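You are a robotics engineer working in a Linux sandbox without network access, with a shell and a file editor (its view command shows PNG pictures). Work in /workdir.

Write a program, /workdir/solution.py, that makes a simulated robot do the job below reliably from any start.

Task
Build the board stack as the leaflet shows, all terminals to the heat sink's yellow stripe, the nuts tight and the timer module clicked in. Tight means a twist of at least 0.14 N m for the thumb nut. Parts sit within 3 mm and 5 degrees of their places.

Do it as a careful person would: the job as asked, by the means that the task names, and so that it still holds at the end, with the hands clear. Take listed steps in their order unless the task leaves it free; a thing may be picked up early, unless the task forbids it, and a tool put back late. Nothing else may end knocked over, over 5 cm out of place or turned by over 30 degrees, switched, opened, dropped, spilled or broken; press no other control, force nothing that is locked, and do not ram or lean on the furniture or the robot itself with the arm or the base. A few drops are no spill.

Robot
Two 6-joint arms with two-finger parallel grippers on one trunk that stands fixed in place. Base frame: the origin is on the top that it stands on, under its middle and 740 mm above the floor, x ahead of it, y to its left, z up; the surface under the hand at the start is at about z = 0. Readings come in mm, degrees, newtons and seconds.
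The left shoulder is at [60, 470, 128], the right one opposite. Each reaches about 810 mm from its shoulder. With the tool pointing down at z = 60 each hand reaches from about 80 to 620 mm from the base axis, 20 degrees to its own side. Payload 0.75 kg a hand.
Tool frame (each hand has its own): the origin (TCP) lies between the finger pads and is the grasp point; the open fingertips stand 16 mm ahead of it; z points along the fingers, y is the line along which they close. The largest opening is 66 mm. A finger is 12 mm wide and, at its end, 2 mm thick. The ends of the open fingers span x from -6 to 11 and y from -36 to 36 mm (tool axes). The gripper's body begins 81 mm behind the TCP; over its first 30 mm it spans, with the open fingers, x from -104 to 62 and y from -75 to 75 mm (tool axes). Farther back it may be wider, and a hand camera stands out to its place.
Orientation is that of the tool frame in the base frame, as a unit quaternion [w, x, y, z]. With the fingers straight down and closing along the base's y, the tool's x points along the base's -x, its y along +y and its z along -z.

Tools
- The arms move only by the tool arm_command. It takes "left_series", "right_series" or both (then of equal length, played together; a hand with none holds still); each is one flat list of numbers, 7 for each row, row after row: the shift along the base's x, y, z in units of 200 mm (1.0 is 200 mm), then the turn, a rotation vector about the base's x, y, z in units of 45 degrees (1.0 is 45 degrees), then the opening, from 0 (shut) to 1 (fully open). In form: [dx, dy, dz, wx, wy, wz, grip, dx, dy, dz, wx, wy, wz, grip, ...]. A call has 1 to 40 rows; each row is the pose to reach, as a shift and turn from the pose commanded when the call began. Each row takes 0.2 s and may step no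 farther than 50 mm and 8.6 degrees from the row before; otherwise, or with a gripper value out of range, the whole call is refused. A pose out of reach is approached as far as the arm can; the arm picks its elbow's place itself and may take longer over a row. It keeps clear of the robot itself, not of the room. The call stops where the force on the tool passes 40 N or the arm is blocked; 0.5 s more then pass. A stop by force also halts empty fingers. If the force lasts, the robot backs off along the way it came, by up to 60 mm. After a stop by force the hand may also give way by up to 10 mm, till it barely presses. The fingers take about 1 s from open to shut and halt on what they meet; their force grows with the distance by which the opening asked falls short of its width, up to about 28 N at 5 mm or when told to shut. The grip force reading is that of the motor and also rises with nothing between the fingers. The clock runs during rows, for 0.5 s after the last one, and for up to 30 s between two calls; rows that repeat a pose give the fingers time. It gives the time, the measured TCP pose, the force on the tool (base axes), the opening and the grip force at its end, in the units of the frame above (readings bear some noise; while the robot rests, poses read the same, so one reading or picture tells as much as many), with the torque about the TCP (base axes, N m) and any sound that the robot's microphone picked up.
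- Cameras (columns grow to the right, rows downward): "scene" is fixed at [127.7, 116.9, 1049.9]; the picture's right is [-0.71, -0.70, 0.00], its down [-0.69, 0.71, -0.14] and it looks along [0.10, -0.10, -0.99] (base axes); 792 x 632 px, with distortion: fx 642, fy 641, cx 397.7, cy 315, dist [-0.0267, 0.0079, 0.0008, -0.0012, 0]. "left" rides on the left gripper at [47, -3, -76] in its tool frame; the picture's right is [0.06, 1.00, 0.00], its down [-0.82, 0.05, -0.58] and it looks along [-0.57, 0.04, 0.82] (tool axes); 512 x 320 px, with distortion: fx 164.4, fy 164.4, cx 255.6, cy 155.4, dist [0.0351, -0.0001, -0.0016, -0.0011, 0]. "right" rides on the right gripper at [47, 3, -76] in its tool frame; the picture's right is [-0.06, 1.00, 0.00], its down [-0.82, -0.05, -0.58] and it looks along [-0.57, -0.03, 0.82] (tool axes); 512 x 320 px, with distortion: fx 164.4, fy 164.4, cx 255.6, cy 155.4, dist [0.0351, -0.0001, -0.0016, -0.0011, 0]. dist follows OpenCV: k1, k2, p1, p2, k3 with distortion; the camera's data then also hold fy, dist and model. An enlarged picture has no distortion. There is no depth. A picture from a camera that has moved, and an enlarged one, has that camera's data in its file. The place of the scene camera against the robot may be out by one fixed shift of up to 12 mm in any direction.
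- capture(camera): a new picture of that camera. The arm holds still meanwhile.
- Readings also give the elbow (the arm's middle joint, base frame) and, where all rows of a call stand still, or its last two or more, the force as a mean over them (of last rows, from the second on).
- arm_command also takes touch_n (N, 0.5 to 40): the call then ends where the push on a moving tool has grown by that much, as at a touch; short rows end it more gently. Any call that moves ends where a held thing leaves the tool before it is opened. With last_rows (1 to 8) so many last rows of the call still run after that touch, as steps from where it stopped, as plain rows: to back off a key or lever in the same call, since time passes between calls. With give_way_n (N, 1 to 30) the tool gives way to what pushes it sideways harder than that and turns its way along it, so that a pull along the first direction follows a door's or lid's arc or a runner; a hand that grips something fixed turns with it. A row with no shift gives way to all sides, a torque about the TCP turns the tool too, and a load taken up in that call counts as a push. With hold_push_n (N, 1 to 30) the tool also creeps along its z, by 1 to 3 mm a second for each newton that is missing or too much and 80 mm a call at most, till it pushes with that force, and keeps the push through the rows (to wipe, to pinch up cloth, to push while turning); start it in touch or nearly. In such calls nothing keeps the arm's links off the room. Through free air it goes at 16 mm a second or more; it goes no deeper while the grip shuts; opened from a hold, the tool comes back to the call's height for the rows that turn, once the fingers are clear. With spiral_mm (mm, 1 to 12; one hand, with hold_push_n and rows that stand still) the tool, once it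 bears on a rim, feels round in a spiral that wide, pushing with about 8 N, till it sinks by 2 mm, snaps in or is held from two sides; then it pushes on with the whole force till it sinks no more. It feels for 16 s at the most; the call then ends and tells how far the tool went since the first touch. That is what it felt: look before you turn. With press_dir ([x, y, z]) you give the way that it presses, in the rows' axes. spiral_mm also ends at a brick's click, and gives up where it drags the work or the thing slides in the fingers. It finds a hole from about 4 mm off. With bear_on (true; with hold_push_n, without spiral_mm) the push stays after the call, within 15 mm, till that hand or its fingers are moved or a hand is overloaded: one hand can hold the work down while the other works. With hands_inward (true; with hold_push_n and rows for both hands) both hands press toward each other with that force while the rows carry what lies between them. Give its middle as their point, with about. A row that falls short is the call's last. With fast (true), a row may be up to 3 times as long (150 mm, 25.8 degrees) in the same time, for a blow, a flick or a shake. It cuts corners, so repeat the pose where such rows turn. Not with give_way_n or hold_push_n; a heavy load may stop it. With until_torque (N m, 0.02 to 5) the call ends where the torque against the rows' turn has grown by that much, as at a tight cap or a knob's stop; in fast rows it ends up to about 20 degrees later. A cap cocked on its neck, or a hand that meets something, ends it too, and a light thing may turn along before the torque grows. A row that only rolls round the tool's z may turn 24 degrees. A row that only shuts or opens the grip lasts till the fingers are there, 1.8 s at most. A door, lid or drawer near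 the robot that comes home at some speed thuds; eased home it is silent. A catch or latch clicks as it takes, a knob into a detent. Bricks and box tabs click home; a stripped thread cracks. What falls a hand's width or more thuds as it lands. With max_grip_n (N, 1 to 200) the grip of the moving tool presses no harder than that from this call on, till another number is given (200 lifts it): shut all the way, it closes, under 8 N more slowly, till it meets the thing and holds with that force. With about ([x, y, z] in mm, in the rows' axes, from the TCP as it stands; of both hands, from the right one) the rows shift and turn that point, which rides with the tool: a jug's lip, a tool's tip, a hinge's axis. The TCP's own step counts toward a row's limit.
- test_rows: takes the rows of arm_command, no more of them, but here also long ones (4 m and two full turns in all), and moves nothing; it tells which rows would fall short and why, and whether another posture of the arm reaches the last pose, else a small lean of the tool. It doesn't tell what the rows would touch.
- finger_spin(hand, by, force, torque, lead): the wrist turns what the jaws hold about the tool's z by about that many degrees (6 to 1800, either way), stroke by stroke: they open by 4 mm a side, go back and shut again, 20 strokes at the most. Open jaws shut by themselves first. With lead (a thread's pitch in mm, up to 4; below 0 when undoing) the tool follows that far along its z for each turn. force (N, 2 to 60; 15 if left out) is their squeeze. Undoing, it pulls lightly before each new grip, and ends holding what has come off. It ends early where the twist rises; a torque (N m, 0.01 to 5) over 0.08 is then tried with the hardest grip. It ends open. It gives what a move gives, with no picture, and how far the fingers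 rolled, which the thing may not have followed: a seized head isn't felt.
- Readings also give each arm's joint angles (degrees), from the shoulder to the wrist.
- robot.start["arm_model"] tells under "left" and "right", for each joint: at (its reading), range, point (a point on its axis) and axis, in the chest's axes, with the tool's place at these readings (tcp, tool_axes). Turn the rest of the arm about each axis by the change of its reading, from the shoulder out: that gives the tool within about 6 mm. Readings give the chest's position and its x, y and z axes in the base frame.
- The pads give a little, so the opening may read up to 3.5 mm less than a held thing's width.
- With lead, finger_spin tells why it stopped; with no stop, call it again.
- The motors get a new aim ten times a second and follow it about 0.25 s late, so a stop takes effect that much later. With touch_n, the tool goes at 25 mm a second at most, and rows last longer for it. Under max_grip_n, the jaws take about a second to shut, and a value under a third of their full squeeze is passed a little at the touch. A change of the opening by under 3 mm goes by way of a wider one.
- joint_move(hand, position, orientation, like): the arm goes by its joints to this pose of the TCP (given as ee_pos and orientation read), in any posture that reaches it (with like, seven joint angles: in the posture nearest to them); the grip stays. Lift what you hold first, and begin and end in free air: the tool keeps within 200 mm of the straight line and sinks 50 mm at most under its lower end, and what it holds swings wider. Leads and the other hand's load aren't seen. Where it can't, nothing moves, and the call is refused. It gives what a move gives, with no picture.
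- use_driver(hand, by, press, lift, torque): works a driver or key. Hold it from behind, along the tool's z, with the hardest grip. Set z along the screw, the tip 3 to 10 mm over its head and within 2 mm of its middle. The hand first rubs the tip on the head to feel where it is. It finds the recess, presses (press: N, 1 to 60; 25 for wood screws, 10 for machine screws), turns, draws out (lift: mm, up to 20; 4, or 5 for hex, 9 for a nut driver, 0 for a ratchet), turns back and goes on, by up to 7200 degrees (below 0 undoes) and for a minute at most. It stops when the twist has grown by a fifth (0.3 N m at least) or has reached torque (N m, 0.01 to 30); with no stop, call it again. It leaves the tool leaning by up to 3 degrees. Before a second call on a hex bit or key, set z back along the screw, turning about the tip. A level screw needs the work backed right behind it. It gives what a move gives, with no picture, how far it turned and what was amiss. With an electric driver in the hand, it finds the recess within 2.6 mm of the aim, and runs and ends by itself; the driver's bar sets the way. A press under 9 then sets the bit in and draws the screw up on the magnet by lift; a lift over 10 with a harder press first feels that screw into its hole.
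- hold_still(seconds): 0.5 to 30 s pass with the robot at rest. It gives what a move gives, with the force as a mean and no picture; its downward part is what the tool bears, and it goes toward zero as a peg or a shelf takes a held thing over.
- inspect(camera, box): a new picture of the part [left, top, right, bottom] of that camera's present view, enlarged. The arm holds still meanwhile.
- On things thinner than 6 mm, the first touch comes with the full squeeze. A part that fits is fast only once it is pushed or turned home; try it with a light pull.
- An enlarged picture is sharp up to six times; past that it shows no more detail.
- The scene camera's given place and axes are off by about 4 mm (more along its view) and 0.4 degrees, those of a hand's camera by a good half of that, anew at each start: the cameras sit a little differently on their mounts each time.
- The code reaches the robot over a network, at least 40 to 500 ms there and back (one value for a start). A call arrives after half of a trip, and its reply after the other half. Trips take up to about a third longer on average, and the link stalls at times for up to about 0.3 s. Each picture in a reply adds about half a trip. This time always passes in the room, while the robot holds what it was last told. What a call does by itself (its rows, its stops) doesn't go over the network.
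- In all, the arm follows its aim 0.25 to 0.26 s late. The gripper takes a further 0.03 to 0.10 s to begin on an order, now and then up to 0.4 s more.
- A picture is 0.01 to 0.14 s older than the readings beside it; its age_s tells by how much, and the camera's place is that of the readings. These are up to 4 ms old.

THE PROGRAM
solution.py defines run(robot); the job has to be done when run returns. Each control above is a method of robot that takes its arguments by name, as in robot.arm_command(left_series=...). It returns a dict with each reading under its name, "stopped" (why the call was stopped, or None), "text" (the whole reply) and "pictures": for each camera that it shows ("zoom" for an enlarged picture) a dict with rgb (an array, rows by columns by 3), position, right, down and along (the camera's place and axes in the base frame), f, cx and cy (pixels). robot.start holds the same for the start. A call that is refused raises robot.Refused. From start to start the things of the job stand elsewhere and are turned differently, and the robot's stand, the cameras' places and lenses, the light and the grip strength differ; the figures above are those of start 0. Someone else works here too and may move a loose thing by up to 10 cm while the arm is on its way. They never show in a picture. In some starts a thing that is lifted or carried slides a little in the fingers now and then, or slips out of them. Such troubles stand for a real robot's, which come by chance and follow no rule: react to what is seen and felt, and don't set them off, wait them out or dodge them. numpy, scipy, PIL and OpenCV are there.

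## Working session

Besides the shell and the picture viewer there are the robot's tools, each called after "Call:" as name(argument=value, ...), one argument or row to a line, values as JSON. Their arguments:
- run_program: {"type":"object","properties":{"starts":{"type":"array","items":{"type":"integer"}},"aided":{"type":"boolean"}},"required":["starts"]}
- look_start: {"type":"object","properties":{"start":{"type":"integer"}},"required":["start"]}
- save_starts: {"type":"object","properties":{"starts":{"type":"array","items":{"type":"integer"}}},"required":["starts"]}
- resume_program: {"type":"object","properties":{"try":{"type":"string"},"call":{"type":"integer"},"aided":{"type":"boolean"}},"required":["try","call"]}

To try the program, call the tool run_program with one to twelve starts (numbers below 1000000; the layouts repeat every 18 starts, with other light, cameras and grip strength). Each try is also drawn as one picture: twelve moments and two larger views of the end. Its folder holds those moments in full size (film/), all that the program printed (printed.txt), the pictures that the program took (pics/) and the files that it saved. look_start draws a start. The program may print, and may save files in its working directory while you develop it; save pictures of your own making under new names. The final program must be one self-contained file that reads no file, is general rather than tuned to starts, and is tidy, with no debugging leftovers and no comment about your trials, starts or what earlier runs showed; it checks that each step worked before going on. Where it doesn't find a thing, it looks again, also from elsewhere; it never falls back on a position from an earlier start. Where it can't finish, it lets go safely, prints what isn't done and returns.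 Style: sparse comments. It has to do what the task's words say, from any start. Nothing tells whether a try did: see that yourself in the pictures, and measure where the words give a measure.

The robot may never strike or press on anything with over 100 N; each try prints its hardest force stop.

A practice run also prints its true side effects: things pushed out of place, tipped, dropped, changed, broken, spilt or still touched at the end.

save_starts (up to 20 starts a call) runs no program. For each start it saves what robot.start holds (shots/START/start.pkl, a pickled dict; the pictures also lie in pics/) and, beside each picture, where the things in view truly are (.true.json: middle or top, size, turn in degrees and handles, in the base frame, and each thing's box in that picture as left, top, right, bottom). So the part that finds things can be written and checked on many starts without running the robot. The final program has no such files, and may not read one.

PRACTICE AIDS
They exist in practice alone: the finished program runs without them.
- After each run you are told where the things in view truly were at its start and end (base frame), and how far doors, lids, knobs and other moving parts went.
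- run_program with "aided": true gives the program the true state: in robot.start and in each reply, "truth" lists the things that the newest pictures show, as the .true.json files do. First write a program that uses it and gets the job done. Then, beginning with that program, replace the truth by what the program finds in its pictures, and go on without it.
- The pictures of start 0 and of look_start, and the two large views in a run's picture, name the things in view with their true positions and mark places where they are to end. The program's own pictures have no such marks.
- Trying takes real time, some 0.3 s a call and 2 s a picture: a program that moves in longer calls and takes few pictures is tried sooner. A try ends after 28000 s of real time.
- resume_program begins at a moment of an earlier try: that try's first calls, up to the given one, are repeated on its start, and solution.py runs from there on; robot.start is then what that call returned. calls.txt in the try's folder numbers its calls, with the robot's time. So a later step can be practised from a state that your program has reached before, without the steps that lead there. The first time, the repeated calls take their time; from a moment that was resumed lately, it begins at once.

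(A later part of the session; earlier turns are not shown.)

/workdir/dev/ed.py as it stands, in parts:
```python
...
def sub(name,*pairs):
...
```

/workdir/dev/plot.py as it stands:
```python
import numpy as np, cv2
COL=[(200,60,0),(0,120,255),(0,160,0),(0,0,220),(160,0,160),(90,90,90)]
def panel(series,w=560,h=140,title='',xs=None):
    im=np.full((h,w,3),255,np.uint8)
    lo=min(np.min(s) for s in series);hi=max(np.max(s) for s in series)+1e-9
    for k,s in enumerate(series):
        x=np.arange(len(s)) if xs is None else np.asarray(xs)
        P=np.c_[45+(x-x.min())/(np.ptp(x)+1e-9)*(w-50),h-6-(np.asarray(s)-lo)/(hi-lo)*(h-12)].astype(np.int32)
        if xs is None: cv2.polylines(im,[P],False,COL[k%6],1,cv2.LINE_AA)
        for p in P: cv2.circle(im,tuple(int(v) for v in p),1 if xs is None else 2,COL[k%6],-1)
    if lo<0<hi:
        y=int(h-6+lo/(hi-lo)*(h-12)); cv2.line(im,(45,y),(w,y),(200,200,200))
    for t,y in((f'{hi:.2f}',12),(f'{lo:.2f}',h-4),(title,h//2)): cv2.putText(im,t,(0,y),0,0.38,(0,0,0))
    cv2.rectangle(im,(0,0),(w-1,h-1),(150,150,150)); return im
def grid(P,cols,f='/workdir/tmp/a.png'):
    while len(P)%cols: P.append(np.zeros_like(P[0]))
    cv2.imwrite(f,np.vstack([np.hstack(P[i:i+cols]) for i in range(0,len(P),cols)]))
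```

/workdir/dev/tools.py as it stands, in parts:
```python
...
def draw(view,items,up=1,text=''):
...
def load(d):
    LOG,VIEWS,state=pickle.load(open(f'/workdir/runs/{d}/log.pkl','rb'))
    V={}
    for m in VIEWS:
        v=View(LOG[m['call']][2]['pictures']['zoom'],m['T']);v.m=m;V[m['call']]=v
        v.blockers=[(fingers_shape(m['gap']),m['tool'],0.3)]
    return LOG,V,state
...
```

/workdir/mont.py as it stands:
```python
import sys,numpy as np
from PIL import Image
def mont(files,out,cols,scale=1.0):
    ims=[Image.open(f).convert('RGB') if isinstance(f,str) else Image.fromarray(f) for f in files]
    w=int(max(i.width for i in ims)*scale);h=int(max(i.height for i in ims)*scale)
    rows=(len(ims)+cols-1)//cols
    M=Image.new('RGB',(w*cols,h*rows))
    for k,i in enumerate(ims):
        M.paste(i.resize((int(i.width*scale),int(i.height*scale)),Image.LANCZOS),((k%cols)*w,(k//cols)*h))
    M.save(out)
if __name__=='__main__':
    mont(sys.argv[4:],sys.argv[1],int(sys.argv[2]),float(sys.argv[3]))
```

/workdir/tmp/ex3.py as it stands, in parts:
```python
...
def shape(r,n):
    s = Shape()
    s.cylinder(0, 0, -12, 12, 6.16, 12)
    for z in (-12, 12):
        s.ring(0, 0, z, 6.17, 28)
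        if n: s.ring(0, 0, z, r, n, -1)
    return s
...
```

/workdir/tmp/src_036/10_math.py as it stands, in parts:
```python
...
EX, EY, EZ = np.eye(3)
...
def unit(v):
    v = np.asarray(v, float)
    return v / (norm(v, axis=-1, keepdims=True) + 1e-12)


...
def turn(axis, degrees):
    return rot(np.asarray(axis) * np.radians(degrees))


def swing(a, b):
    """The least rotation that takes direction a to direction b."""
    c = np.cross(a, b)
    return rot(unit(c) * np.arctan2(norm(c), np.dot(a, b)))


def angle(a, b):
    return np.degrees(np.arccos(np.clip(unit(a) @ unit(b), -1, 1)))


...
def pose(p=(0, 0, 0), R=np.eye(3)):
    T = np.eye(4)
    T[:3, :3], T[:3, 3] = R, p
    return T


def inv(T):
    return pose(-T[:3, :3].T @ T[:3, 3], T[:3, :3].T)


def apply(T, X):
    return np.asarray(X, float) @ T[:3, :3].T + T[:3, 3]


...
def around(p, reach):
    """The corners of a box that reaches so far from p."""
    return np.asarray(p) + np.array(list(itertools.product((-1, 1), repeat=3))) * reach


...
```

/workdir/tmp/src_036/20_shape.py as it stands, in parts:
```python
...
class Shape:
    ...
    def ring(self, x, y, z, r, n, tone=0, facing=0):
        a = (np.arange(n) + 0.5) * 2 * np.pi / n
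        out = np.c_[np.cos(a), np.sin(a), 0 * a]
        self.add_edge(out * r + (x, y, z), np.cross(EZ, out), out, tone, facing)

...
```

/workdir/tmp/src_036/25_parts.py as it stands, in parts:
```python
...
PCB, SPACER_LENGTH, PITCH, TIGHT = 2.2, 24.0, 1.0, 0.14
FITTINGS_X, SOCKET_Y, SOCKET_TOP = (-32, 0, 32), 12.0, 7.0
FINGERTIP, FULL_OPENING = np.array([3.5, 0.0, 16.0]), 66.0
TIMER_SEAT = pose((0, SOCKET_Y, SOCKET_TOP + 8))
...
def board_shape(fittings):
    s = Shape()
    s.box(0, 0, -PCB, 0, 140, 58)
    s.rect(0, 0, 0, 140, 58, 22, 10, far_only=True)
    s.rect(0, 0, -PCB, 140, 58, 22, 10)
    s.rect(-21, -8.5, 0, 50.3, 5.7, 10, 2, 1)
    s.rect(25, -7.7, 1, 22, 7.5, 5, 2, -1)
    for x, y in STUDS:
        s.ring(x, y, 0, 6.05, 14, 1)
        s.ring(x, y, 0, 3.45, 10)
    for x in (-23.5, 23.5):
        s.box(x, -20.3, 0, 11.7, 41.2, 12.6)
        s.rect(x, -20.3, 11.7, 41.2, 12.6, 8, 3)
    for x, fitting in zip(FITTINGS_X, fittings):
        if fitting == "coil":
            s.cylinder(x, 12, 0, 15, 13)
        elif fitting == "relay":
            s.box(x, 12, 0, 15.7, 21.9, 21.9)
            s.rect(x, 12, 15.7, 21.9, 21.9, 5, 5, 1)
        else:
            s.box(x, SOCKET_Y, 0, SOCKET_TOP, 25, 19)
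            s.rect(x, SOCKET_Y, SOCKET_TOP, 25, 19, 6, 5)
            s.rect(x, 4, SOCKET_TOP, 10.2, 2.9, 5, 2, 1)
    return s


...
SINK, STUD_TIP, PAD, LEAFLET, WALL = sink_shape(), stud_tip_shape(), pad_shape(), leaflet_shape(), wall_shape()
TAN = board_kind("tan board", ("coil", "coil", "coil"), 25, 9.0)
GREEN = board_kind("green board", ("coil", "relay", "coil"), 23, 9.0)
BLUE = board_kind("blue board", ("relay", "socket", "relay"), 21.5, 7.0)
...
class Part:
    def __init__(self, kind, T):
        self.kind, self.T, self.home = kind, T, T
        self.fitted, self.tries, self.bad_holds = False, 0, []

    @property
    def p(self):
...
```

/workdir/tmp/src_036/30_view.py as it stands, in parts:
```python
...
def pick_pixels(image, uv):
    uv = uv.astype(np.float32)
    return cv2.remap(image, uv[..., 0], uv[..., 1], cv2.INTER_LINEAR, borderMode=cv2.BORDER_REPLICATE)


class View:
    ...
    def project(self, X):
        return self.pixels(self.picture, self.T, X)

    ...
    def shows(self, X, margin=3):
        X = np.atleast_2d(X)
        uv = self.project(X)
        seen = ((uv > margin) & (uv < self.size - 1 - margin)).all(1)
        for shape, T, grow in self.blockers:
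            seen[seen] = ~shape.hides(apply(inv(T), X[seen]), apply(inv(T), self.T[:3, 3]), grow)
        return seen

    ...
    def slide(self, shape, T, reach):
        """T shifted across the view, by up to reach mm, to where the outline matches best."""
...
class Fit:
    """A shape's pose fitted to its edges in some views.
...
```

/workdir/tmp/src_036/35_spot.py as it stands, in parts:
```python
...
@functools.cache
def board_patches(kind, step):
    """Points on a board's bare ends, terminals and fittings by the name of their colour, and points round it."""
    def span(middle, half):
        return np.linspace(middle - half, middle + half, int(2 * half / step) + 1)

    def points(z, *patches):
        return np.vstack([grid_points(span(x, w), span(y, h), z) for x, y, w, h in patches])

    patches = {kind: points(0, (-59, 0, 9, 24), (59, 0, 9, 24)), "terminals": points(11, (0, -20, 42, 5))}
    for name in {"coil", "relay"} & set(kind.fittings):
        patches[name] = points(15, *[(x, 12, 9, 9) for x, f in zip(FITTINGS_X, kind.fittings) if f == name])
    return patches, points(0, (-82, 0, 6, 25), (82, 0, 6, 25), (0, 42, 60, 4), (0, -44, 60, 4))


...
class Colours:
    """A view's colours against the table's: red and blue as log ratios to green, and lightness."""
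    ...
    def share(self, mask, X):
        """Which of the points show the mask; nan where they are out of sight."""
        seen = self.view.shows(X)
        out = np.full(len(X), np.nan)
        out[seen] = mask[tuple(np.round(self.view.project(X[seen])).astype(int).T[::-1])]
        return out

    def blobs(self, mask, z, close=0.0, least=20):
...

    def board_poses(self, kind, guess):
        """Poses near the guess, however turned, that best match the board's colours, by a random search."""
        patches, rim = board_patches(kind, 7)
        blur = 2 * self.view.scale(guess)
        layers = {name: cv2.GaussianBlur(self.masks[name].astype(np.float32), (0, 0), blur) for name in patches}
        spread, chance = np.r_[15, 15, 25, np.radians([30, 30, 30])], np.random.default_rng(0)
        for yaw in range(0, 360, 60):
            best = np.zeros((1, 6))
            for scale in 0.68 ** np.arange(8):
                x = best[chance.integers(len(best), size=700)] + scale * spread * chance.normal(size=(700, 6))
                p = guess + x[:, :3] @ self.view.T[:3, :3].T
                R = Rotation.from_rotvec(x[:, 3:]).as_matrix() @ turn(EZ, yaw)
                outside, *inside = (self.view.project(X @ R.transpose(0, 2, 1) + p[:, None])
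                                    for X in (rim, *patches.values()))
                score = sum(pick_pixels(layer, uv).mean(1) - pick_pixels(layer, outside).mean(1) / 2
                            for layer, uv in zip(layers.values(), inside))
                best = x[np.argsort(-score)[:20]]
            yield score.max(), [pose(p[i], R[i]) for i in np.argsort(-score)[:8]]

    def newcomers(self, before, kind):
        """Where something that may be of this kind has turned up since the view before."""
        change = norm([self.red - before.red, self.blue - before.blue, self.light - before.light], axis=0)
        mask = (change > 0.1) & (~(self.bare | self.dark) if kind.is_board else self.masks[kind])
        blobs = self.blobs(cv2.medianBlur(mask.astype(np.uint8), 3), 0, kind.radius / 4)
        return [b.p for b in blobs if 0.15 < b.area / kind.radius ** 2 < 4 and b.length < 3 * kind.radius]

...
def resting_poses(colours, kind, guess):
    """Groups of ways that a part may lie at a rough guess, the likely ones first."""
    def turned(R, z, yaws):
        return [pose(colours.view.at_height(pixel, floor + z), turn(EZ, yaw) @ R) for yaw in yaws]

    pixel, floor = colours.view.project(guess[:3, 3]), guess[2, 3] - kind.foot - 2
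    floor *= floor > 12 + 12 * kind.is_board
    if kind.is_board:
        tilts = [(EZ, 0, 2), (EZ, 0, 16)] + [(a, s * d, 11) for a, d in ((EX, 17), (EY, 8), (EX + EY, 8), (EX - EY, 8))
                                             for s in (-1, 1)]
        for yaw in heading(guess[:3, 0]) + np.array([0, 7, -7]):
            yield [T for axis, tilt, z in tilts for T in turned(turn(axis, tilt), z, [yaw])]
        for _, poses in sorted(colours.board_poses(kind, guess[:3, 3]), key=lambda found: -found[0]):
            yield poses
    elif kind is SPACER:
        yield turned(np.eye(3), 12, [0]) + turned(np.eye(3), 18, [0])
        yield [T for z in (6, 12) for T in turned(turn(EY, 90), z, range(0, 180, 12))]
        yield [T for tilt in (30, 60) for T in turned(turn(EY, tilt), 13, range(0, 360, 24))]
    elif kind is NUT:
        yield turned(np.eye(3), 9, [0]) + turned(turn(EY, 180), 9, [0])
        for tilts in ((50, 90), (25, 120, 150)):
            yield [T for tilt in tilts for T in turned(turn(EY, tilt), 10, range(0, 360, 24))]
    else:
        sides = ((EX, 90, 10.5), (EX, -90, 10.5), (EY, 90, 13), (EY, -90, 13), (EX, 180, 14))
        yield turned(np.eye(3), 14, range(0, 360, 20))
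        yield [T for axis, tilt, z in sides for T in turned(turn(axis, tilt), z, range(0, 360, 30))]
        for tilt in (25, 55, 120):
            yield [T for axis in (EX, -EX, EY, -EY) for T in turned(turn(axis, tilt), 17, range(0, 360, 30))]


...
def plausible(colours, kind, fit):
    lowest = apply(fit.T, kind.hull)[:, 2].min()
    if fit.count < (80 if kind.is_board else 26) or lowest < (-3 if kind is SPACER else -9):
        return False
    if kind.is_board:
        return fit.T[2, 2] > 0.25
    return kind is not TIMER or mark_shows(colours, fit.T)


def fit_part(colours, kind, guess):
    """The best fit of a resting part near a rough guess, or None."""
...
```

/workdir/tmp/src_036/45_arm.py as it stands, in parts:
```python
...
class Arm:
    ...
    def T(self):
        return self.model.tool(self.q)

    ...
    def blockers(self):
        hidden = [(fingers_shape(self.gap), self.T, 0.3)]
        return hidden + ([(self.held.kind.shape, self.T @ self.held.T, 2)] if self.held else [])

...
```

```bash
cd /workdir && cat src/30_view.py src/20_shape.py; sed -n 1,108p src/10_math.py | grep -n "^def \|^class "
```

```text
# ---------------------------------------------------------------- pictures

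def camera_pose(picture):
    R = np.array([picture["right"], picture["down"], picture["along"]]).T
    return pose(picture["position"], Rotation.from_matrix(R).as_matrix())


def pick_pixels(image, uv):
    uv = uv.astype(np.float32)
    return cv2.remap(image, uv[..., 0], uv[..., 1], cv2.INTER_LINEAR, borderMode=cv2.BORDER_REPLICATE)


class View:
    """An undistorted picture, the camera's pose T and the things known to stand in the way."""

    def __init__(self, picture, T, blockers=()):
        self.picture, self.rgb = picture, np.asarray(picture["rgb"])
        self.f, self.centre = picture["f"], np.array([picture["cx"], picture["cy"]])
        self.T, self.blockers = T, list(blockers)
        self.size = np.array(self.rgb.shape[1::-1])
        level = cv2.GaussianBlur(self.rgb.astype(np.float32), (0, 0), 0.8) / 120
        grey = level.mean(2, keepdims=True)
        self.tones = np.dstack([grey, 1.5 * (level - grey)])

    @staticmethod
    def pixels(picture, T, X):
        P = apply(inv(T), X)
        return P[..., :2] / np.maximum(P[..., 2:], 1) * picture["f"] + (picture["cx"], picture["cy"])

    def project(self, X):
        return self.pixels(self.picture, self.T, X)

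    def rays(self, uv):
        xy = (np.asarray(uv, float) - self.centre) / self.f
        return unit(np.concatenate([xy, np.ones_like(xy[..., :1])], -1) @ self.T[:3, :3].T)

    def at_height(self, uv, z):
        d = self.rays(uv)
        return self.T[:3, 3] + d * (z - self.T[2, 3]) / np.minimum(d[..., 2:], -1e-3)

    def scale(self, p):
        """Pixels to the mm at p."""
        return self.f / max(apply(inv(self.T), p)[2], 1)

    def shows(self, X, margin=3):
        X = np.atleast_2d(X)
        uv = self.project(X)
        seen = ((uv > margin) & (uv < self.size - 1 - margin)).all(1)
        for shape, T, grow in self.blockers:
            seen[seen] = ~shape.hides(apply(inv(T), X[seen]), apply(inv(T), self.T[:3, 3]), grow)
        return seen

    def outline(self, shape, T):
        """The visible edge samples: their numbers, points, pixels, outward normals and tones."""
        eye = apply(inv(T), self.T[:3, 3])
        S = shape.samples(eye)
        sight = unit(eye - S[:, :3])
        facing = ((sight * S[:, 10:]).sum(1) >= 0) & (np.abs((sight * S[:, 3:6]).sum(1)) < 0.992)
        index = np.flatnonzero(facing & self.shows(apply(T, S[:, :3])))
        index = index[~shape.hides(S[index, :3] + 0.7 * S[index, 10:] * EZ, eye)]
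        S = S[index]
        X = apply(T, S[:, :3])
        uv = self.project(X)
        normal = unit(self.project(X + 0.01 * S[:, 3:6] @ T[:3, :3].T) - uv)[:, ::-1] * (1, -1)
        out = self.project(X + 0.01 * S[:, 6:9] @ T[:3, :3].T) - uv
        normal *= np.where((normal * out).sum(1) < 0, -1, 1)[:, None]
        return index, X, uv, normal, S[:, 9]

    def contrast(self, uv, normal, tone, half=1.0):
        """Strength of an edge across the normals at the pixels uv[sample, candidate]."""
        n = half * normal[:, None]
        step = pick_pixels(self.tones, uv - n) - pick_pixels(self.tones, uv + n)
        return norm(step, axis=2) * (step[..., 0] * tone[:, None] >= 0)

    def find_edges(self, uv, normal, tone, reach):
        """For each sample, how far along its normal the likeliest edge lies, and its strength."""
        s = np.arange(-np.ceil(reach) - 1, np.ceil(reach) + 1.1, 0.5)
        g = self.contrast(uv[:, None] + s[:, None] * normal[:, None], normal, tone)
        peak = (g[:, 1:-1] >= g[:, :-2]) & (g[:, 1:-1] > g[:, 2:]) & (g[:, 1:-1] > 0.025)
        score = peak * g[:, 1:-1] / (g[:, 1:-1] + 0.1) * np.exp(-0.7 * (s[1:-1] / reach) ** 2)
        i, k = np.arange(len(uv)), score.argmax(1) + 1
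        a, b, c = g[i, k - 1], g[i, k], g[i, k + 1]
        fine = np.clip(0.25 * (a - c) / np.minimum(a - 2 * b + c, -1e-9), -0.25, 0.25)
        return s[k] + fine, b * peak[i, k - 1]

    def slide(self, shape, T, reach):
        """T shifted across the view, by up to reach mm, to where the outline matches best."""
        _, X, uv, normal, tone = self.outline(shape, T)
        if len(X) < 8:
            return T
        scale = self.f / apply(inv(self.T), X)[:, 2]
        step = max(1.5 / np.median(scale), reach / 16)
        g = np.arange(-reach, reach + step / 2, step)
        moves = np.stack(np.meshgrid(g, g), -1).reshape(-1, 2)
        at = uv[:, None] + scale[:, None, None] * moves
        half = max(1.0, 0.7 * step * np.median(scale))
        across = self.contrast(at, normal, tone, half)
        along = self.contrast(at, normal[:, ::-1] * (1, -1), 0 * tone, half)
        g = np.maximum(across - along, 0)
        score = (g / (g + 0.1)).mean(0) * (1 - 0.08 * (moves ** 2).sum(1) / reach ** 2)
        return shifted(T, self.T[:3, :2] @ moves[score.argmax()])


class Fit:
    """A shape's pose fitted to its edges in some views.

    spread is how far the pose may lie from the guess: three shifts (mm) and three turns
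    (degrees), along the given axes. share is the part of the outline that found an edge."""

    def __init__(self, views, shape, guess, spread, reach=2.0, start=None, axes=np.eye(3)):
        self.T = guess if start is None else start
        weight = np.kron(np.eye(2), axes.T) / np.r_[spread[:3], np.radians(spread[3:])][:, None]
        prior = weight.T @ weight
        self.info, self.share, self.count = prior, 0.0, 0
        for fraction in (1, 0.7, 0.5, 0.3, 0.2, 0.1, 0, 0):
            rows = [r for r in (self.match(v, shape, reach * fraction) for v in views) if r]
            if not rows:
                return
            J, miss, strength, window = (np.concatenate(c) for c in zip(*rows))
            pull, x = offset(guess, self.T), np.zeros(6)
            for _ in range(4):
                left = miss - J @ x
                w = strength / (strength + 0.08) / (1 + (left / (0.3 * window)) ** 2) ** 2 / (0.45 * window) ** 2
                self.info = J.T @ (w[:, None] * J) + prior
                x = np.linalg.solve(self.info, J.T @ (w * miss) + prior @ pull)
            self.T = nudged(self.T, x)
        good = (strength > 0.035) & (np.abs(miss - J @ x) < 0.45 * window)
        self.count, self.share = int(good.sum()), float(good.mean())

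    @property
    def score(self):
        return self.count * self.share ** 4

    def match(self, view, shape, reach):
        _, X, uv, normal, tone = view.outline(shape, self.T)
        if len(X) < 6:
            return None
        P = apply(inv(view.T), X)
        window = max(2.2, max(reach, shape.slack) * view.f / np.median(P[:, 2]))
        miss, strength = view.find_edges(uv, normal, tone, window)
        g = np.c_[normal, -(normal * P[:, :2]).sum(1) / P[:, 2]] * view.f / P[:, 2:] @ view.T[:3, :3].T
        return np.c_[g, np.cross(X - self.T[:3, 3], g)], miss, strength, np.full(len(X), window)

# ---------------------------------------------------------------- shapes

class Shape:
    """Boxes, upright cylinders and flat marks. Edges are sampled with an outward direction
    and a tone: 1 where the inside is brighter, -1 where darker, 0 where unknown. An edge
    with a facing counts only when it is seen from that side. Edges are sharp within slack."""

    def __init__(self, slack=0.3):
        self.slack = slack
        self.boxes, self.cylinders, self.wedges, self.sides, self.edges = [], [], [], [], []

    def add_edge(self, X, along, out, tone=0, facing=0):
        self.edges.append(np.c_[X, 0 * X + along, 0 * X + out, np.full(len(X), tone), 0 * X + facing])

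    def line(self, a, b, out, n, tone=0, facing=0):
        a, b = np.array(a, float), np.array(b, float)
        self.add_edge(a + np.outer((np.arange(n) + 0.5) / n, b - a), unit(b - a), out, tone, facing)

    def rect(self, x, y, z, lx, ly, nx, ny, tone=0, far_only=False):
        centre, u, v = np.array([x, y, z]), EX * lx / 2, EY * ly / 2
        for side, span, n in ((v, u, nx), (-v, u, nx), (u, v, ny), (-u, v, ny)):
            self.line(centre + side - span, centre + side + span, unit(side), n, tone, -side * far_only)

    def ring(self, x, y, z, r, n, tone=0, facing=0):
        a = (np.arange(n) + 0.5) * 2 * np.pi / n
        out = np.c_[np.cos(a), np.sin(a), 0 * a]
        self.add_edge(out * r + (x, y, z), np.cross(EZ, out), out, tone, facing)

    def box(self, x, y, z0, z1, lx, ly, n=0):
        self.boxes.append(((x - lx / 2, y - ly / 2, z0), (x + lx / 2, y + ly / 2, z1)))
        for sx, sy in itertools.product((-1, 1), repeat=2) if n else ():
            corner = x + sx * lx / 2, y + sy * ly / 2
            self.line((*corner, z0), (*corner, z1), (sx, sy, 0), n)

    def cylinder(self, x, y, z0, z1, r, n=0):
        self.cylinders.append((x, y, z0, z1, r))
        self.sides += [(x, y, z0 + (z1 - z0) * (i + 0.5) / n, r) for i in range(n)]

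    def include(self, other, at):
        x, y, z = at
        self.boxes += [tuple(np.add(b, at)) for b in other.boxes]
        self.cylinders += [tuple(np.add(c, (x, y, z, z, 0))) for c in other.cylinders]
        self.sides += [tuple(np.add(s, (x, y, z, 0))) for s in other.sides]
        self.edges += [e + np.r_[at, np.zeros(10)] for e in other.edges]

    def samples(self, eye):
        """Rows of point, tangent, outward direction, tone and facing, as seen from eye."""
        rows = list(self.edges)
        if self.sides:
            S = np.array(self.sides)
            d = (eye - S[:, :3]) * (1, 1, 0)
            c = np.minimum(S[:, 3] / (norm(d, axis=1) + 1e-9), 1)[:, None]
            for s in (-1, 1):
                out = unit(d) * c + s * np.cross(EZ, unit(d)) * np.sqrt(1 - c * c)
                rows.append(np.c_[S[:, :3] + out * S[:, 3:], np.tile(EZ, (len(S), 1)), out, np.zeros((len(S), 4))])
        return np.vstack(rows)

    def hides(self, X, eye, grow=-0.15):
        """Which of the points the solids hide from eye."""
        D = eye - X
        X, D = X.T.copy()[:, None], np.where(np.abs(D) < 1e-6, 1e-6, D).T.copy()[:, None]
        hidden = np.zeros(X.shape[2], bool)
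        if self.boxes:
            low, high = np.array(self.boxes).transpose(1, 2, 0)[..., None]
            a, b = (low - grow - X) / D, (high + grow - X) / D
            hidden |= crosses(np.minimum(a, b).max(0), np.maximum(a, b).min(0)).any(0)
        if self.cylinders:
            x, y, z0, z1, r = np.array(self.cylinders).T[..., None]
            x, y = X[0] - x, X[1] - y
            dd, pd = D[0] ** 2 + D[1] ** 2, x * D[0] + y * D[1]
            root = np.sqrt(np.maximum(pd * pd - dd * (x * x + y * y - (r + grow) ** 2), 0))
            a, b = (z0 - grow - X[2]) / D[2], (z1 + grow - X[2]) / D[2]
            hidden |= crosses(np.maximum((-pd - root) / dd, np.minimum(a, b)),
                              np.minimum((-pd + root) / dd, np.maximum(a, b))).any(0)
        for planes in self.wedges:
            rate = planes[:, :3] @ D[:, 0] + 1e-9
            t = (grow - planes[:, 3:] - planes[:, :3] @ X[:, 0]) / rate
            hidden |= crosses(np.where(rate < 0, t, 0).max(0), np.where(rate > 0, t, 1).min(0))
        return hidden

    def depth(self, X):
        """Distance of the points from the boxes and cylinders; negative inside."""
        X = np.asarray(X, float).T.copy()[:, None]
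        outside = []
        if self.boxes:
            low, high = np.array(self.boxes).transpose(1, 2, 0)[..., None]
            outside.append(np.maximum(low - X, X - high))
        if self.cylinders:
            x, y, z0, z1, r = np.array(self.cylinders).T[..., None]
            outside.append(np.array([np.hypot(X[0] - x, X[1] - y) - r, np.maximum(z0 - X[2], X[2] - z1)]))
        depths = [(norm(np.maximum(d, 0), axis=0) + np.minimum(d.max(0), 0)).min(0) for d in outside]
        return np.min([np.full(X.shape[2], 1e6), *depths], 0)


def crosses(enter, leave):
    return np.maximum(enter, 0) < np.minimum(leave, 1)


21:class Trouble(Exception):
25:class Mistake(Trouble):
29:class Slip(Trouble):
37:class Lost(Exception):
43:def unit(v):
48:def rot(v):
52:def rotvec(R):
56:def turn(axis, degrees):
60:def swing(a, b):
66:def angle(a, b):
70:def heading(v):
74:def pose(p=(0, 0, 0), R=np.eye(3)):
80:def inv(T):
84:def apply(T, X):
88:def shifted(T, d):
92:def nudged(T, x):
96:def offset(A, B):
101:def around(p, reach):
```

```bash
cd /workdir && grep -n "blu" runs/035_start83/say.txt | awk -F: '$1>0' | tail -8 | cut -c1-200; cat > tmp/v.py <<'E'
import sys
sys.path.insert(0,'dev')
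from tools import *
ims=[]
for r,cs in (('035_start84',(50,54)),('035_start87',(364,)),('035_start91',(194,)),('035_start95',(181,)),('035_start94',(161,))):
    LOG,V,st=load(r)
    for c in cs: ims.append(draw(V[c],[],1,f'{r} {c}'))
LOG,V,st=load('035_start83')
print([t for t in LOG[-3][2].get('truth',[])][:3])
best=[]
for c,v in V.items():
    if c>386:
        X=around((462,-44,13),(30,70,0))
        if v.shows(X).all(): best.append(c)
print(best)
for c in best[:3]: ims.append(draw(V[c],[],1,f'83 {c}'))
ims=[cv2.resize(i,(512,320)) for i in ims]
ims+=[np.zeros_like(ims[0])]*(9-len(ims))
cv2.imwrite('tmp/a.png',np.vstack([np.hstack(ims[i:i+3]) for i in (0,3,6)])[:,:,::-1])
for n,k,r in LOG[386:]:
    for t in r.get('truth',[]):
        if 'board' in t['name'] and t['centre'][0]>450: print(t); raise SystemExit
E
python3 tmp/v.py
```

```text
481: 580.0 c375   fit_part blue board 0.96 305 [440.6 196.9   1.8] yaw 8.7 tilt 0.1 TRUTH stacking board [428.0, 177.0, 9.0] yaw 13.0 tilt 0
483: 580.0 c375   plan blue board [441. 197.   2.] left 3.20  leans 20 20 [356.  21. 104.]
486: 584.3 c378   saw blu[441. 197.]
493: 598.4 c383 TROUBLE Slip('the blue board has fallen') 
497: 602.4 c386   newcomers blue board [ 604. 1182.] [ 382. 1036.] [950. 460.] [384.  89.]
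501: 607.1 c389   fit_part blue board NONE [352.5  17.6  64.2] yaw 0.0 tilt 0.0 TRUTH stacking board [357.0, -9.0, 68.0] yaw -91.0 tilt 0
506: 612.6 c393   fit_part blue board NONE [352.5  17.6  64.2] yaw 0.0 tilt 0.0 TRUTH stacking board [357.0, -9.0, 68.0] yaw -91.0 tilt 0
672: 844.4 c559 FAILED Lost('no blue board was found')
[{'name': 'stacking board', 'centre': [358.0, -10.0, 41.0], 'size': [140.0, 58.0, 17.0], 'yaw': -90.0, 'tilt': 0, 'foot_top_z': [32.0, 49.0]}, {'name': 'stacking board', 'centre': [357.0, -9.0, 68.0], 'size': [140.0, 58.0, 18.0], 'yaw': -91.0, 'tilt': 0, 'foot_top_z': [58.0, 77.0]}, {'name': 'stacking board', 'centre': [472.0, -44.0, 13.0], 'size': [140.0, 58.0, 18.0], 'yaw': -113.0, 'tilt': 175, 'foot_top_z': [-2.0, 28.0]}]
[393, 395, 488]
{'name': 'stacking board', 'centre': [472.0, -44.0, 13.0], 'size': [140.0, 58.0, 18.0], 'yaw': -113.0, 'tilt': 175, 'foot_top_z': [-2.0, 28.0]}
```

View /workdir/tmp/a.png

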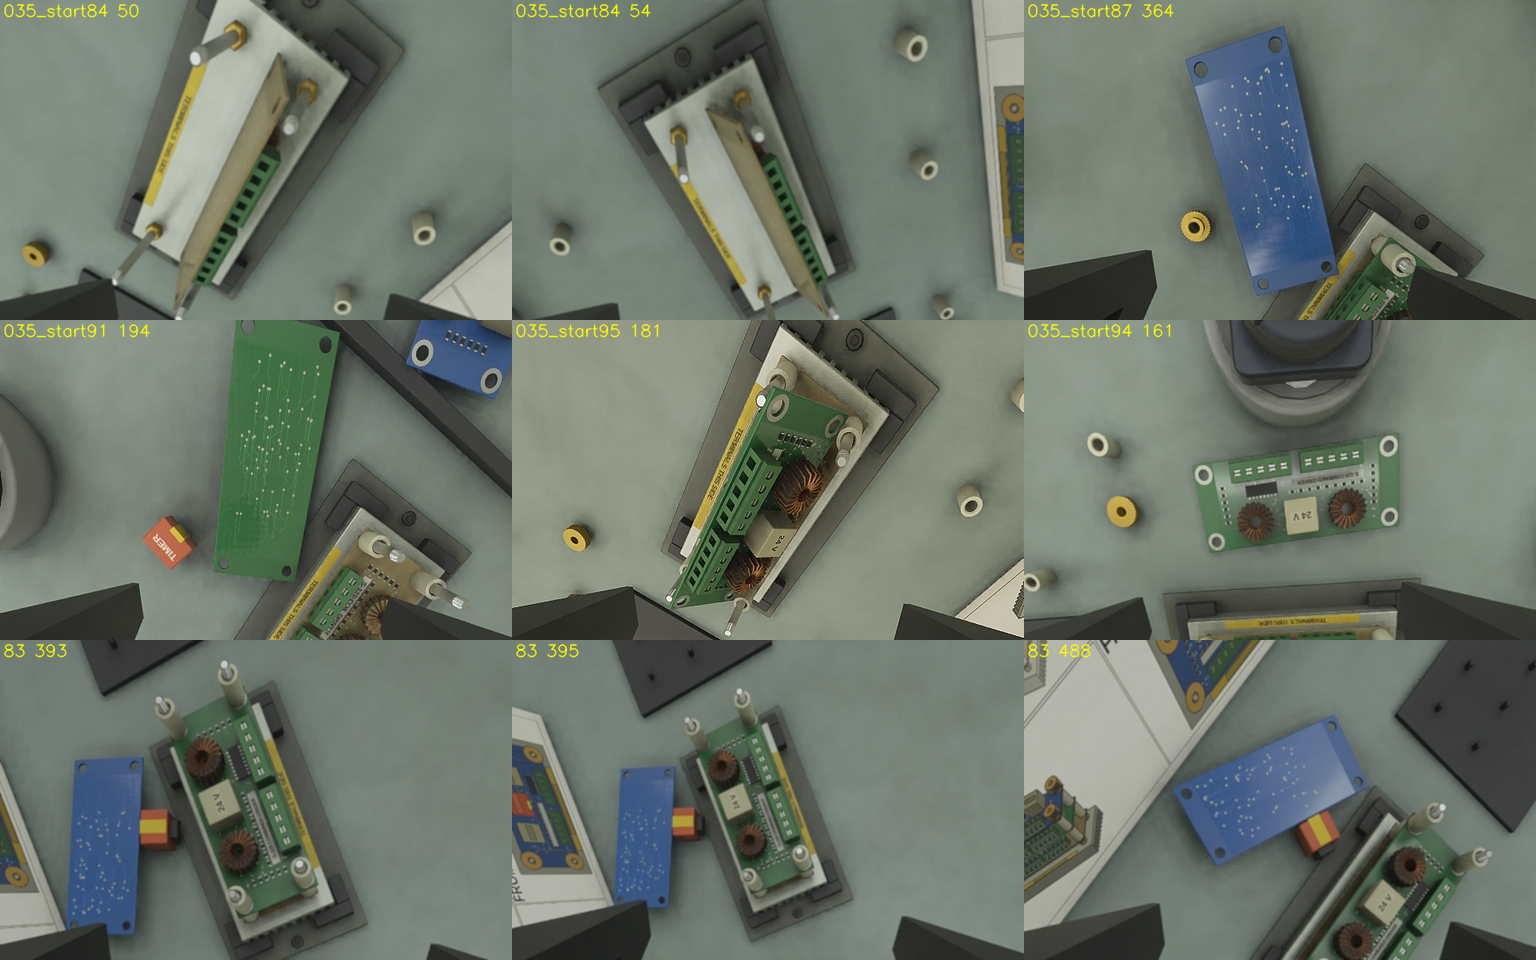

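```bash
cd /workdir && cat dev/ed.py && cat > tmp/e.py <<'E'
import sys; sys.path.insert(0,'dev')
from ed import sub
sub('25', '''FINGERTIP, FULL_OPENING = np.array([3.5, 0.0, 16.0]), 66.0''', '''FINGERTIP, PADS, FULL_OPENING = np.array([3.5, 0.0, 16.0]), np.array([2.7, 0.0, 11.0]), 66.0''',
'''        s.ring(x, y, 0, 3.45, 10)
''', '''        s.ring(x, y, 0, 3.45, 10)
        s.ring(x, y, -PCB, 3.45, 10, facing=-EZ)
''',
'''        self.fitted, self.tries, self.bad_holds = False, 0, []
''', '''        self.fitted, self.tries, self.bad_holds = False, 0, []
        self.grip, self.width = kind.grip, min(kind.widths)
''')
sub('35', '''def board_patches(kind, step):
    """Points on a board's bare ends, terminals and fittings by the name of their colour, and points round it."""''',
'''def board_patches(kind, step, back=False):
    """Points on a board's back, or on its bare ends, terminals and fittings, by their colour; and points round it."""''',
'''    patches = {kind: points(0, (-59''', '''    if back:
        rim = points(-PCB, (-75, 0, 3, 27), (75, 0, 3, 27), (0, 35, 68, 4), (0, -35, 68, 4))
        return {kind: points(-PCB, (0, 0, 68, 27))}, rim
    patches = {kind: points(0, (-59''',
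('    def board_poses(self', '    def newcomers'),
'''    def board_poses(self, kind, guess, rolls):
        """Groups of poses near the guess, rolled by about so much against the line of sight and however
        turned, that match the board's colours: by a random search, the best first."""
        patches, rim = board_patches(kind, 7, rolls[0] > 90)
        blur, facing = 2 * self.view.scale(guess), swing(EZ, unit(self.view.T[:3, 3] - guess))
        layers = {name: cv2.GaussianBlur(self.masks[name].astype(np.float32), (0, 0), blur) for name in patches}
        spread, chance, found = np.r_[15, 15, 25, np.radians([30, 30, 30])], np.random.default_rng(0), []
        for roll, yaw in itertools.product(rolls, range(0, 360, 60)):
            best = np.zeros((1, 6))
            for scale in 0.68 ** np.arange(8):
                x = best[chance.integers(len(best), size=700)] + scale * spread * chance.normal(size=(700, 6))
                p = guess + x[:, :3] @ self.view.T[:3, :3].T
                R = Rotation.from_rotvec(x[:, 3:]).as_matrix() @ facing @ turn(EZ, yaw) @ turn(EX, roll)
                outside, *inside = (self.view.project(X @ R.transpose(0, 2, 1) + p[:, None])
                                    for X in (rim, *patches.values()))
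                score = sum(pick_pixels(layer, uv).mean(1) - pick_pixels(layer, outside).mean(1) / 2
                            for layer, uv in zip(layers.values(), inside))
                best = x[np.argsort(-score)[:20]]
            found.append((score.max(), [pose(p[i], R[i]) for i in np.argsort(-score)[:8]]))
        return [poses for _, poses in sorted(found, key=lambda f: -f[0])[:6]]

''',
'''        return fit.T[2, 2] > 0.25
''', '''        back = colours.share(colours.masks[kind], apply(fit.T, board_patches(kind, 7, True)[0][kind]))
        eye = unit(apply(inv(fit.T), colours.view.T[:3, 3]))
        return eye[2] > -0.2 or np.nansum(back) > 0.7 * np.isfinite(back).sum()
''',
'''        for _, poses in sorted(colours.board_poses(kind, guess[:3, 3]), key=lambda found: -found[0]):
            yield poses
''', '''        yield from colours.board_poses(kind, guess[:3, 3], [0])
        for poses in colours.board_poses(kind, guess[:3, 3] + 15 * EZ, [180, 120]):
            yield [T @ pose(R=turn(EZ, flip)) for T in poses[:4] for flip in (0, 180)]
        yield from colours.board_poses(kind, guess[:3, 3] + 15 * EZ, [60, -60])
''')
E
python3 tmp/e.py; grep -n "def swing" -A5 src/10_math.py
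cat > tmp/v2.py <<'E'
import sys,time,json
sys.path.insert(0,'dev')
from tools import *
ims=[]
cs=(('035_start84',50,TAN,(272.9,-17.4,28.2)),('035_start84',54,TAN,(272.9,-17.4,28.2)),('035_start87',364,BLUE,(211,95.7,4.2)),('035_start87',368,BLUE,(211,95.7,4.2)),('035_start91',194,GREEN,(161,103,4.2)),('035_start91',198,GREEN,(161,103,4.2)),('035_start95',181,GREEN,(300,30,60)),('035_start94',161,GREEN,(75,-10,4.2)),('035_start83',488,BLUE,(475,-35,4.2)))
last=None
for r,c,kind,p in cs:
    if r!=last: LOG,V,st=load(r); last=r
    v=V[c]; v.blockers.append((SINK,st['sink'],0.5)); col=Colours(v,v.m['table'])
    t=time.time(); f=fit_part(col,kind,pose(p))
    txt=f'{r[-2:]} {c} '+(f'{f.share:.2f}/{f.count} {f.T[:3,3].round()} tilt {angle(f.T[:3,2],EZ):.0f}' if f else 'none')
    print(txt,round(time.time()-t,1), [(np.round(b.span),round(b.area),round(b.length),round(b.width)) for b in col.blobs(col.masks[kind],15,3,600)])
    ims.append(draw(v,[(kind.shape,f.T)] if f else [],1,txt))
ims=[cv2.resize(i,(512,320)) for i in ims]
cv2.imwrite('tmp/a.png',np.vstack([np.hstack(ims[i:i+3]) for i in (0,3,6)])[:,:,::-1])
E
python3 tmp/v2.py
```

```text
import glob
def sub(name,*pairs):
    p=glob.glob(f'/workdir/src/{name}*')[0] if '/' not in name else '/workdir/'+name;s=open(p).read()
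    for a,b in zip(pairs[::2],pairs[1::2]):
        if isinstance(a,tuple):
            i=s.index(a[0]);j=s.index(a[1],i) if a[1] else len(s);s=s[:i]+b+s[j:]
        else:
            assert a in s,(name,a);s=s.replace(a,b)
    open(p,'w').write(s)
60:def swing(a, b):
61-    """The least rotation that takes direction a to direction b."""
62-    c = np.cross(a, b)
63-    return rot(unit(c) * np.arctan2(norm(c), np.dot(a, b)))
64-
65-
84 50 none 4.0 [(array([196.,  17.]), 2153, 160, 18), (array([99.,  8.]), 308, 89, 9)]
84 54 none 4.8 [(array([21., 15.]), 199, 18, 14), (array([186.,  16.]), 2123, 159, 18), (array([97.,  7.]), 382, 82, 7), (array([92.,  9.]), 317, 83, 9)]
87 364 0.95/119 [206.  87.  18.] tilt 176 3.8 [(array([143.,  60.]), 8085, 139, 60)]
87 368 none 6.5 [(array([143.,  60.]), 7306, 140, 60)]
91 194 1.00/92 [159. 121.  14.] tilt 172 3.4 [(array([142.,  59.]), 7714, 137, 59), (array([47., 18.]), 701, 47, 18)]
91 198 1.00/104 [160. 122.  14.] tilt 172 3.7 [(array([142.,  58.]), 8022, 139, 59), (array([55., 16.]), 663, 52, 16), (array([45., 17.]), 636, 44, 18), (array([44., 16.]), 617, 45, 16)]
95 181 0.75/157 [298.  43.  73.] tilt 52 1.6 [(array([204.,  47.]), 4524, 170, 50)]
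94 161 0.85/224 [ 74. -10.   2.] tilt 0 1.3 [(array([41., 13.]), 409, 41, 14), (array([41., 13.]), 408, 41, 14), (array([133.,  45.]), 1485, 130, 45)]
83 488 0.98/102 [469. -28.  19.] tilt 175 3.3 [(array([39., 35.]), 522, 39, 30), (array([139.,  61.]), 7228, 133, 62)]
```

View /workdir/tmp/a.png

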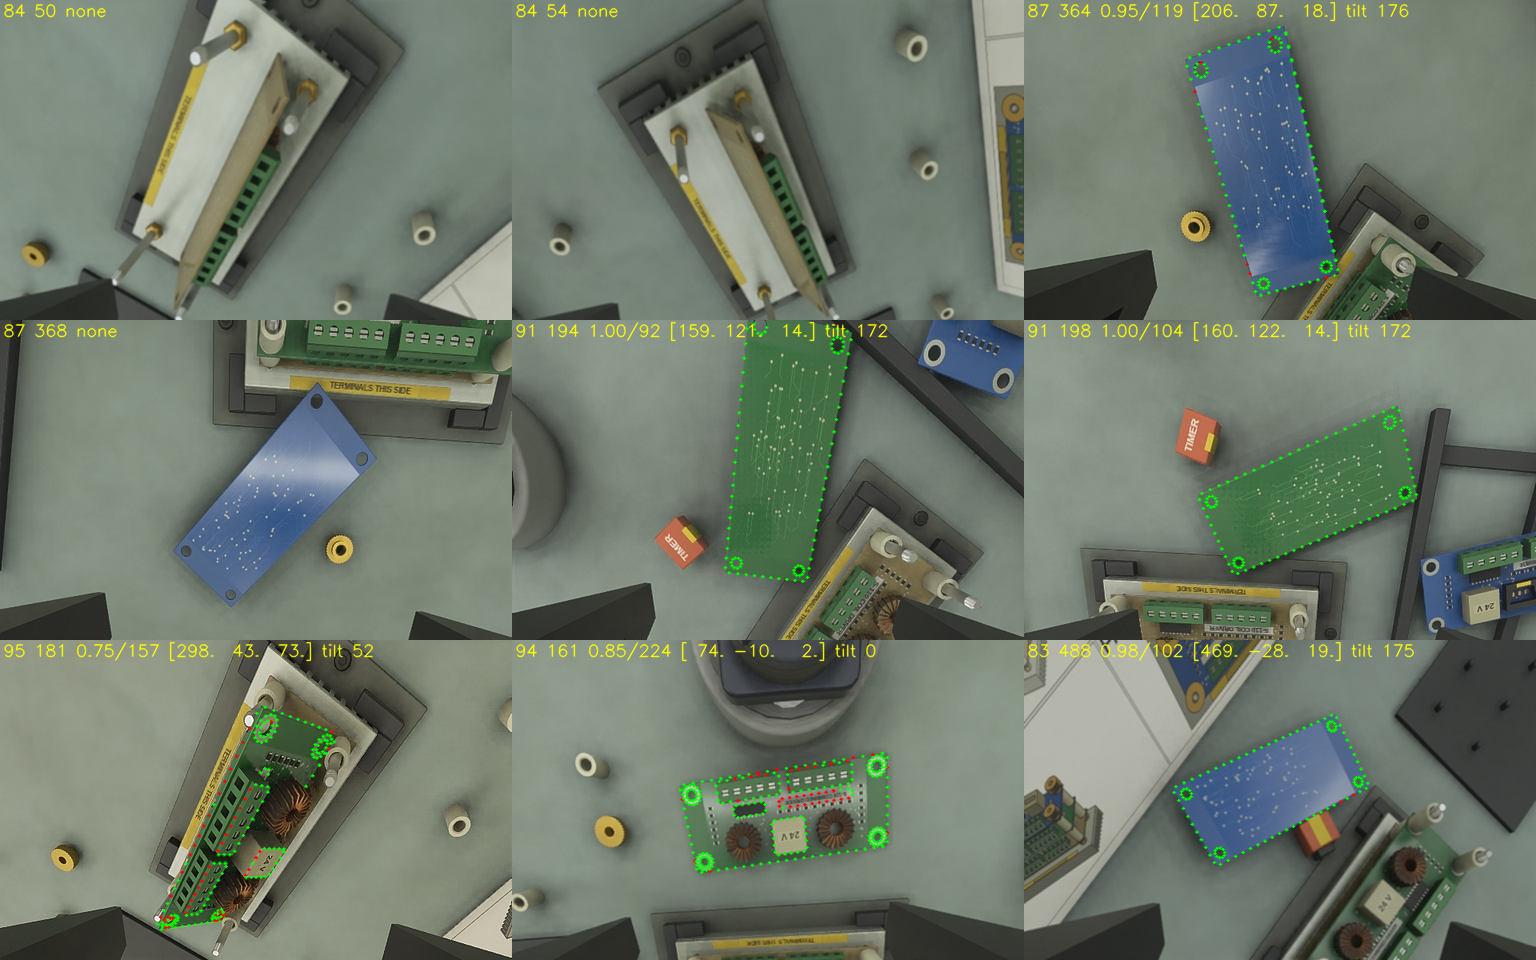

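```bash
cd /workdir && cat > tmp/v3.py <<'E'
import sys,time,json
sys.path.insert(0,'dev')
from tools import *
ims=[]
LOG,V,st=load('035_start84'); kind=TAN
print(st['sink'])
for c in (50,54):
    v=V[c]; v.blockers.append((SINK,st['sink'],0.5)); col=Colours(v,v.m['table'])
    T=st['sink']@pose((0,10,51),turn(EX,-105))
    fs=[Fit([v],kind.shape,T,(15,15,10,12,12,10),r,v.slide(kind.shape,T,9)) for r in (5,2)]
    fs=[Fit([v],kind.shape,T,(15,15,10,12,12,10),1,f.T) for f in fs]
    f=max(fs,key=lambda f:f.score)
    print([(f.share,f.count) for f in fs], inv(st['sink'])@f.T, plausible(col,kind,f))
    ims.append(draw(v,[(kind.shape,f.T)],1.5,f'{f.share:.2f}/{f.count}'))
    gs=col.board_poses(kind,np.array((272.9,-17.4,43)),[180,120])
    for g in gs: print((inv(st['sink'])@g[0])[:3,3], (inv(st['sink'])@g[0])[:3,2])
    m=draw(v,[(kind.shape,gs[0][0])],1.5,''); m[cv2.resize(col.masks[kind].astype(np.uint8),m.shape[1::-1])>0,2]=255; ims.append(m)
ims=[cv2.resize(i,(768,480)) for i in ims]
cv2.imwrite('tmp/a.png',np.vstack([np.hstack(ims[i:i+2]) for i in (0,2)])[:,:,::-1])
ims=[cv2.resize(cv2.imread(f'runs/036_start106/pics/{n}'),(512,320)) for n in sorted(os.listdir('runs/036_start106/pics')) if n.endswith('png') and 330<int(n[:3])<360]
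print([n for n in sorted(os.listdir('runs/036_start106/pics')) if n.endswith('png') and 330<int(n[:3])<360])
ims=(ims+[ims[0]*0]*12)[:12]
cv2.imwrite('tmp/b.png',np.vstack([np.hstack(ims[i:i+3]) for i in (0,3,6,9)]))
E
python3 tmp/v3.py
```

```text
[[ -0.     1.     0.   253.99]
 [ -1.    -0.     0.   -21.76]
 [  0.     0.     1.     0.  ]
 [  0.     0.     0.     1.  ]]
[(0.7184466019417476, 74), (0.7087378640776699, 73)] [[ 1.   -0.   -0.01  1.93]
 [ 0.01 -0.27  0.96  8.99]
 [-0.01 -0.96 -0.27 50.17]
 [ 0.    0.    0.    1.  ]] False
[-44.19   7.14  91.28] [-0.13 -0.99  0.04]
[-33.65  10.68   8.04] [-0.24  0.97 -0.07]
[-37.54   6.62  29.65] [ 0.23 -0.97  0.06]
[-29.65   9.45  36.66] [0.18 0.98 0.  ]
[-29.28   5.25  34.8 ] [-0.18 -0.98  0.02]
[-35.08  11.03  60.37] [0.17 0.99 0.  ]
[(0.7019230769230769, 73), (0.6923076923076923, 72)] [[ 1.   -0.   -0.01  2.5 ]
 [ 0.01 -0.27  0.96  8.81]
 [-0.01 -0.96 -0.27 49.88]
 [ 0.    0.    0.    1.  ]] False
[-35.17   9.91  20.66] [-0.22  0.97 -0.09]
[-28.51   4.58  34.07] [-0.18 -0.98  0.01]
[-22.74   7.77  16.68] [ 0.18  0.98 -0.01]
[-19.78   3.26   1.19] [-0.18 -0.98 -0.01]
[-43.92  12.11  58.79] [-0.18  0.98 -0.08]
[-30.21  10.5    6.43] [-0.22  0.97 -0.06]
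['339_scene.png', '342_zoom.png', '344_zoom.png', '346_zoom.png', '348_zoom.png', '350_zoom.png', '353_zoom.png', '355_zoom.png', '357_scene.png', '359_zoom.png']
```

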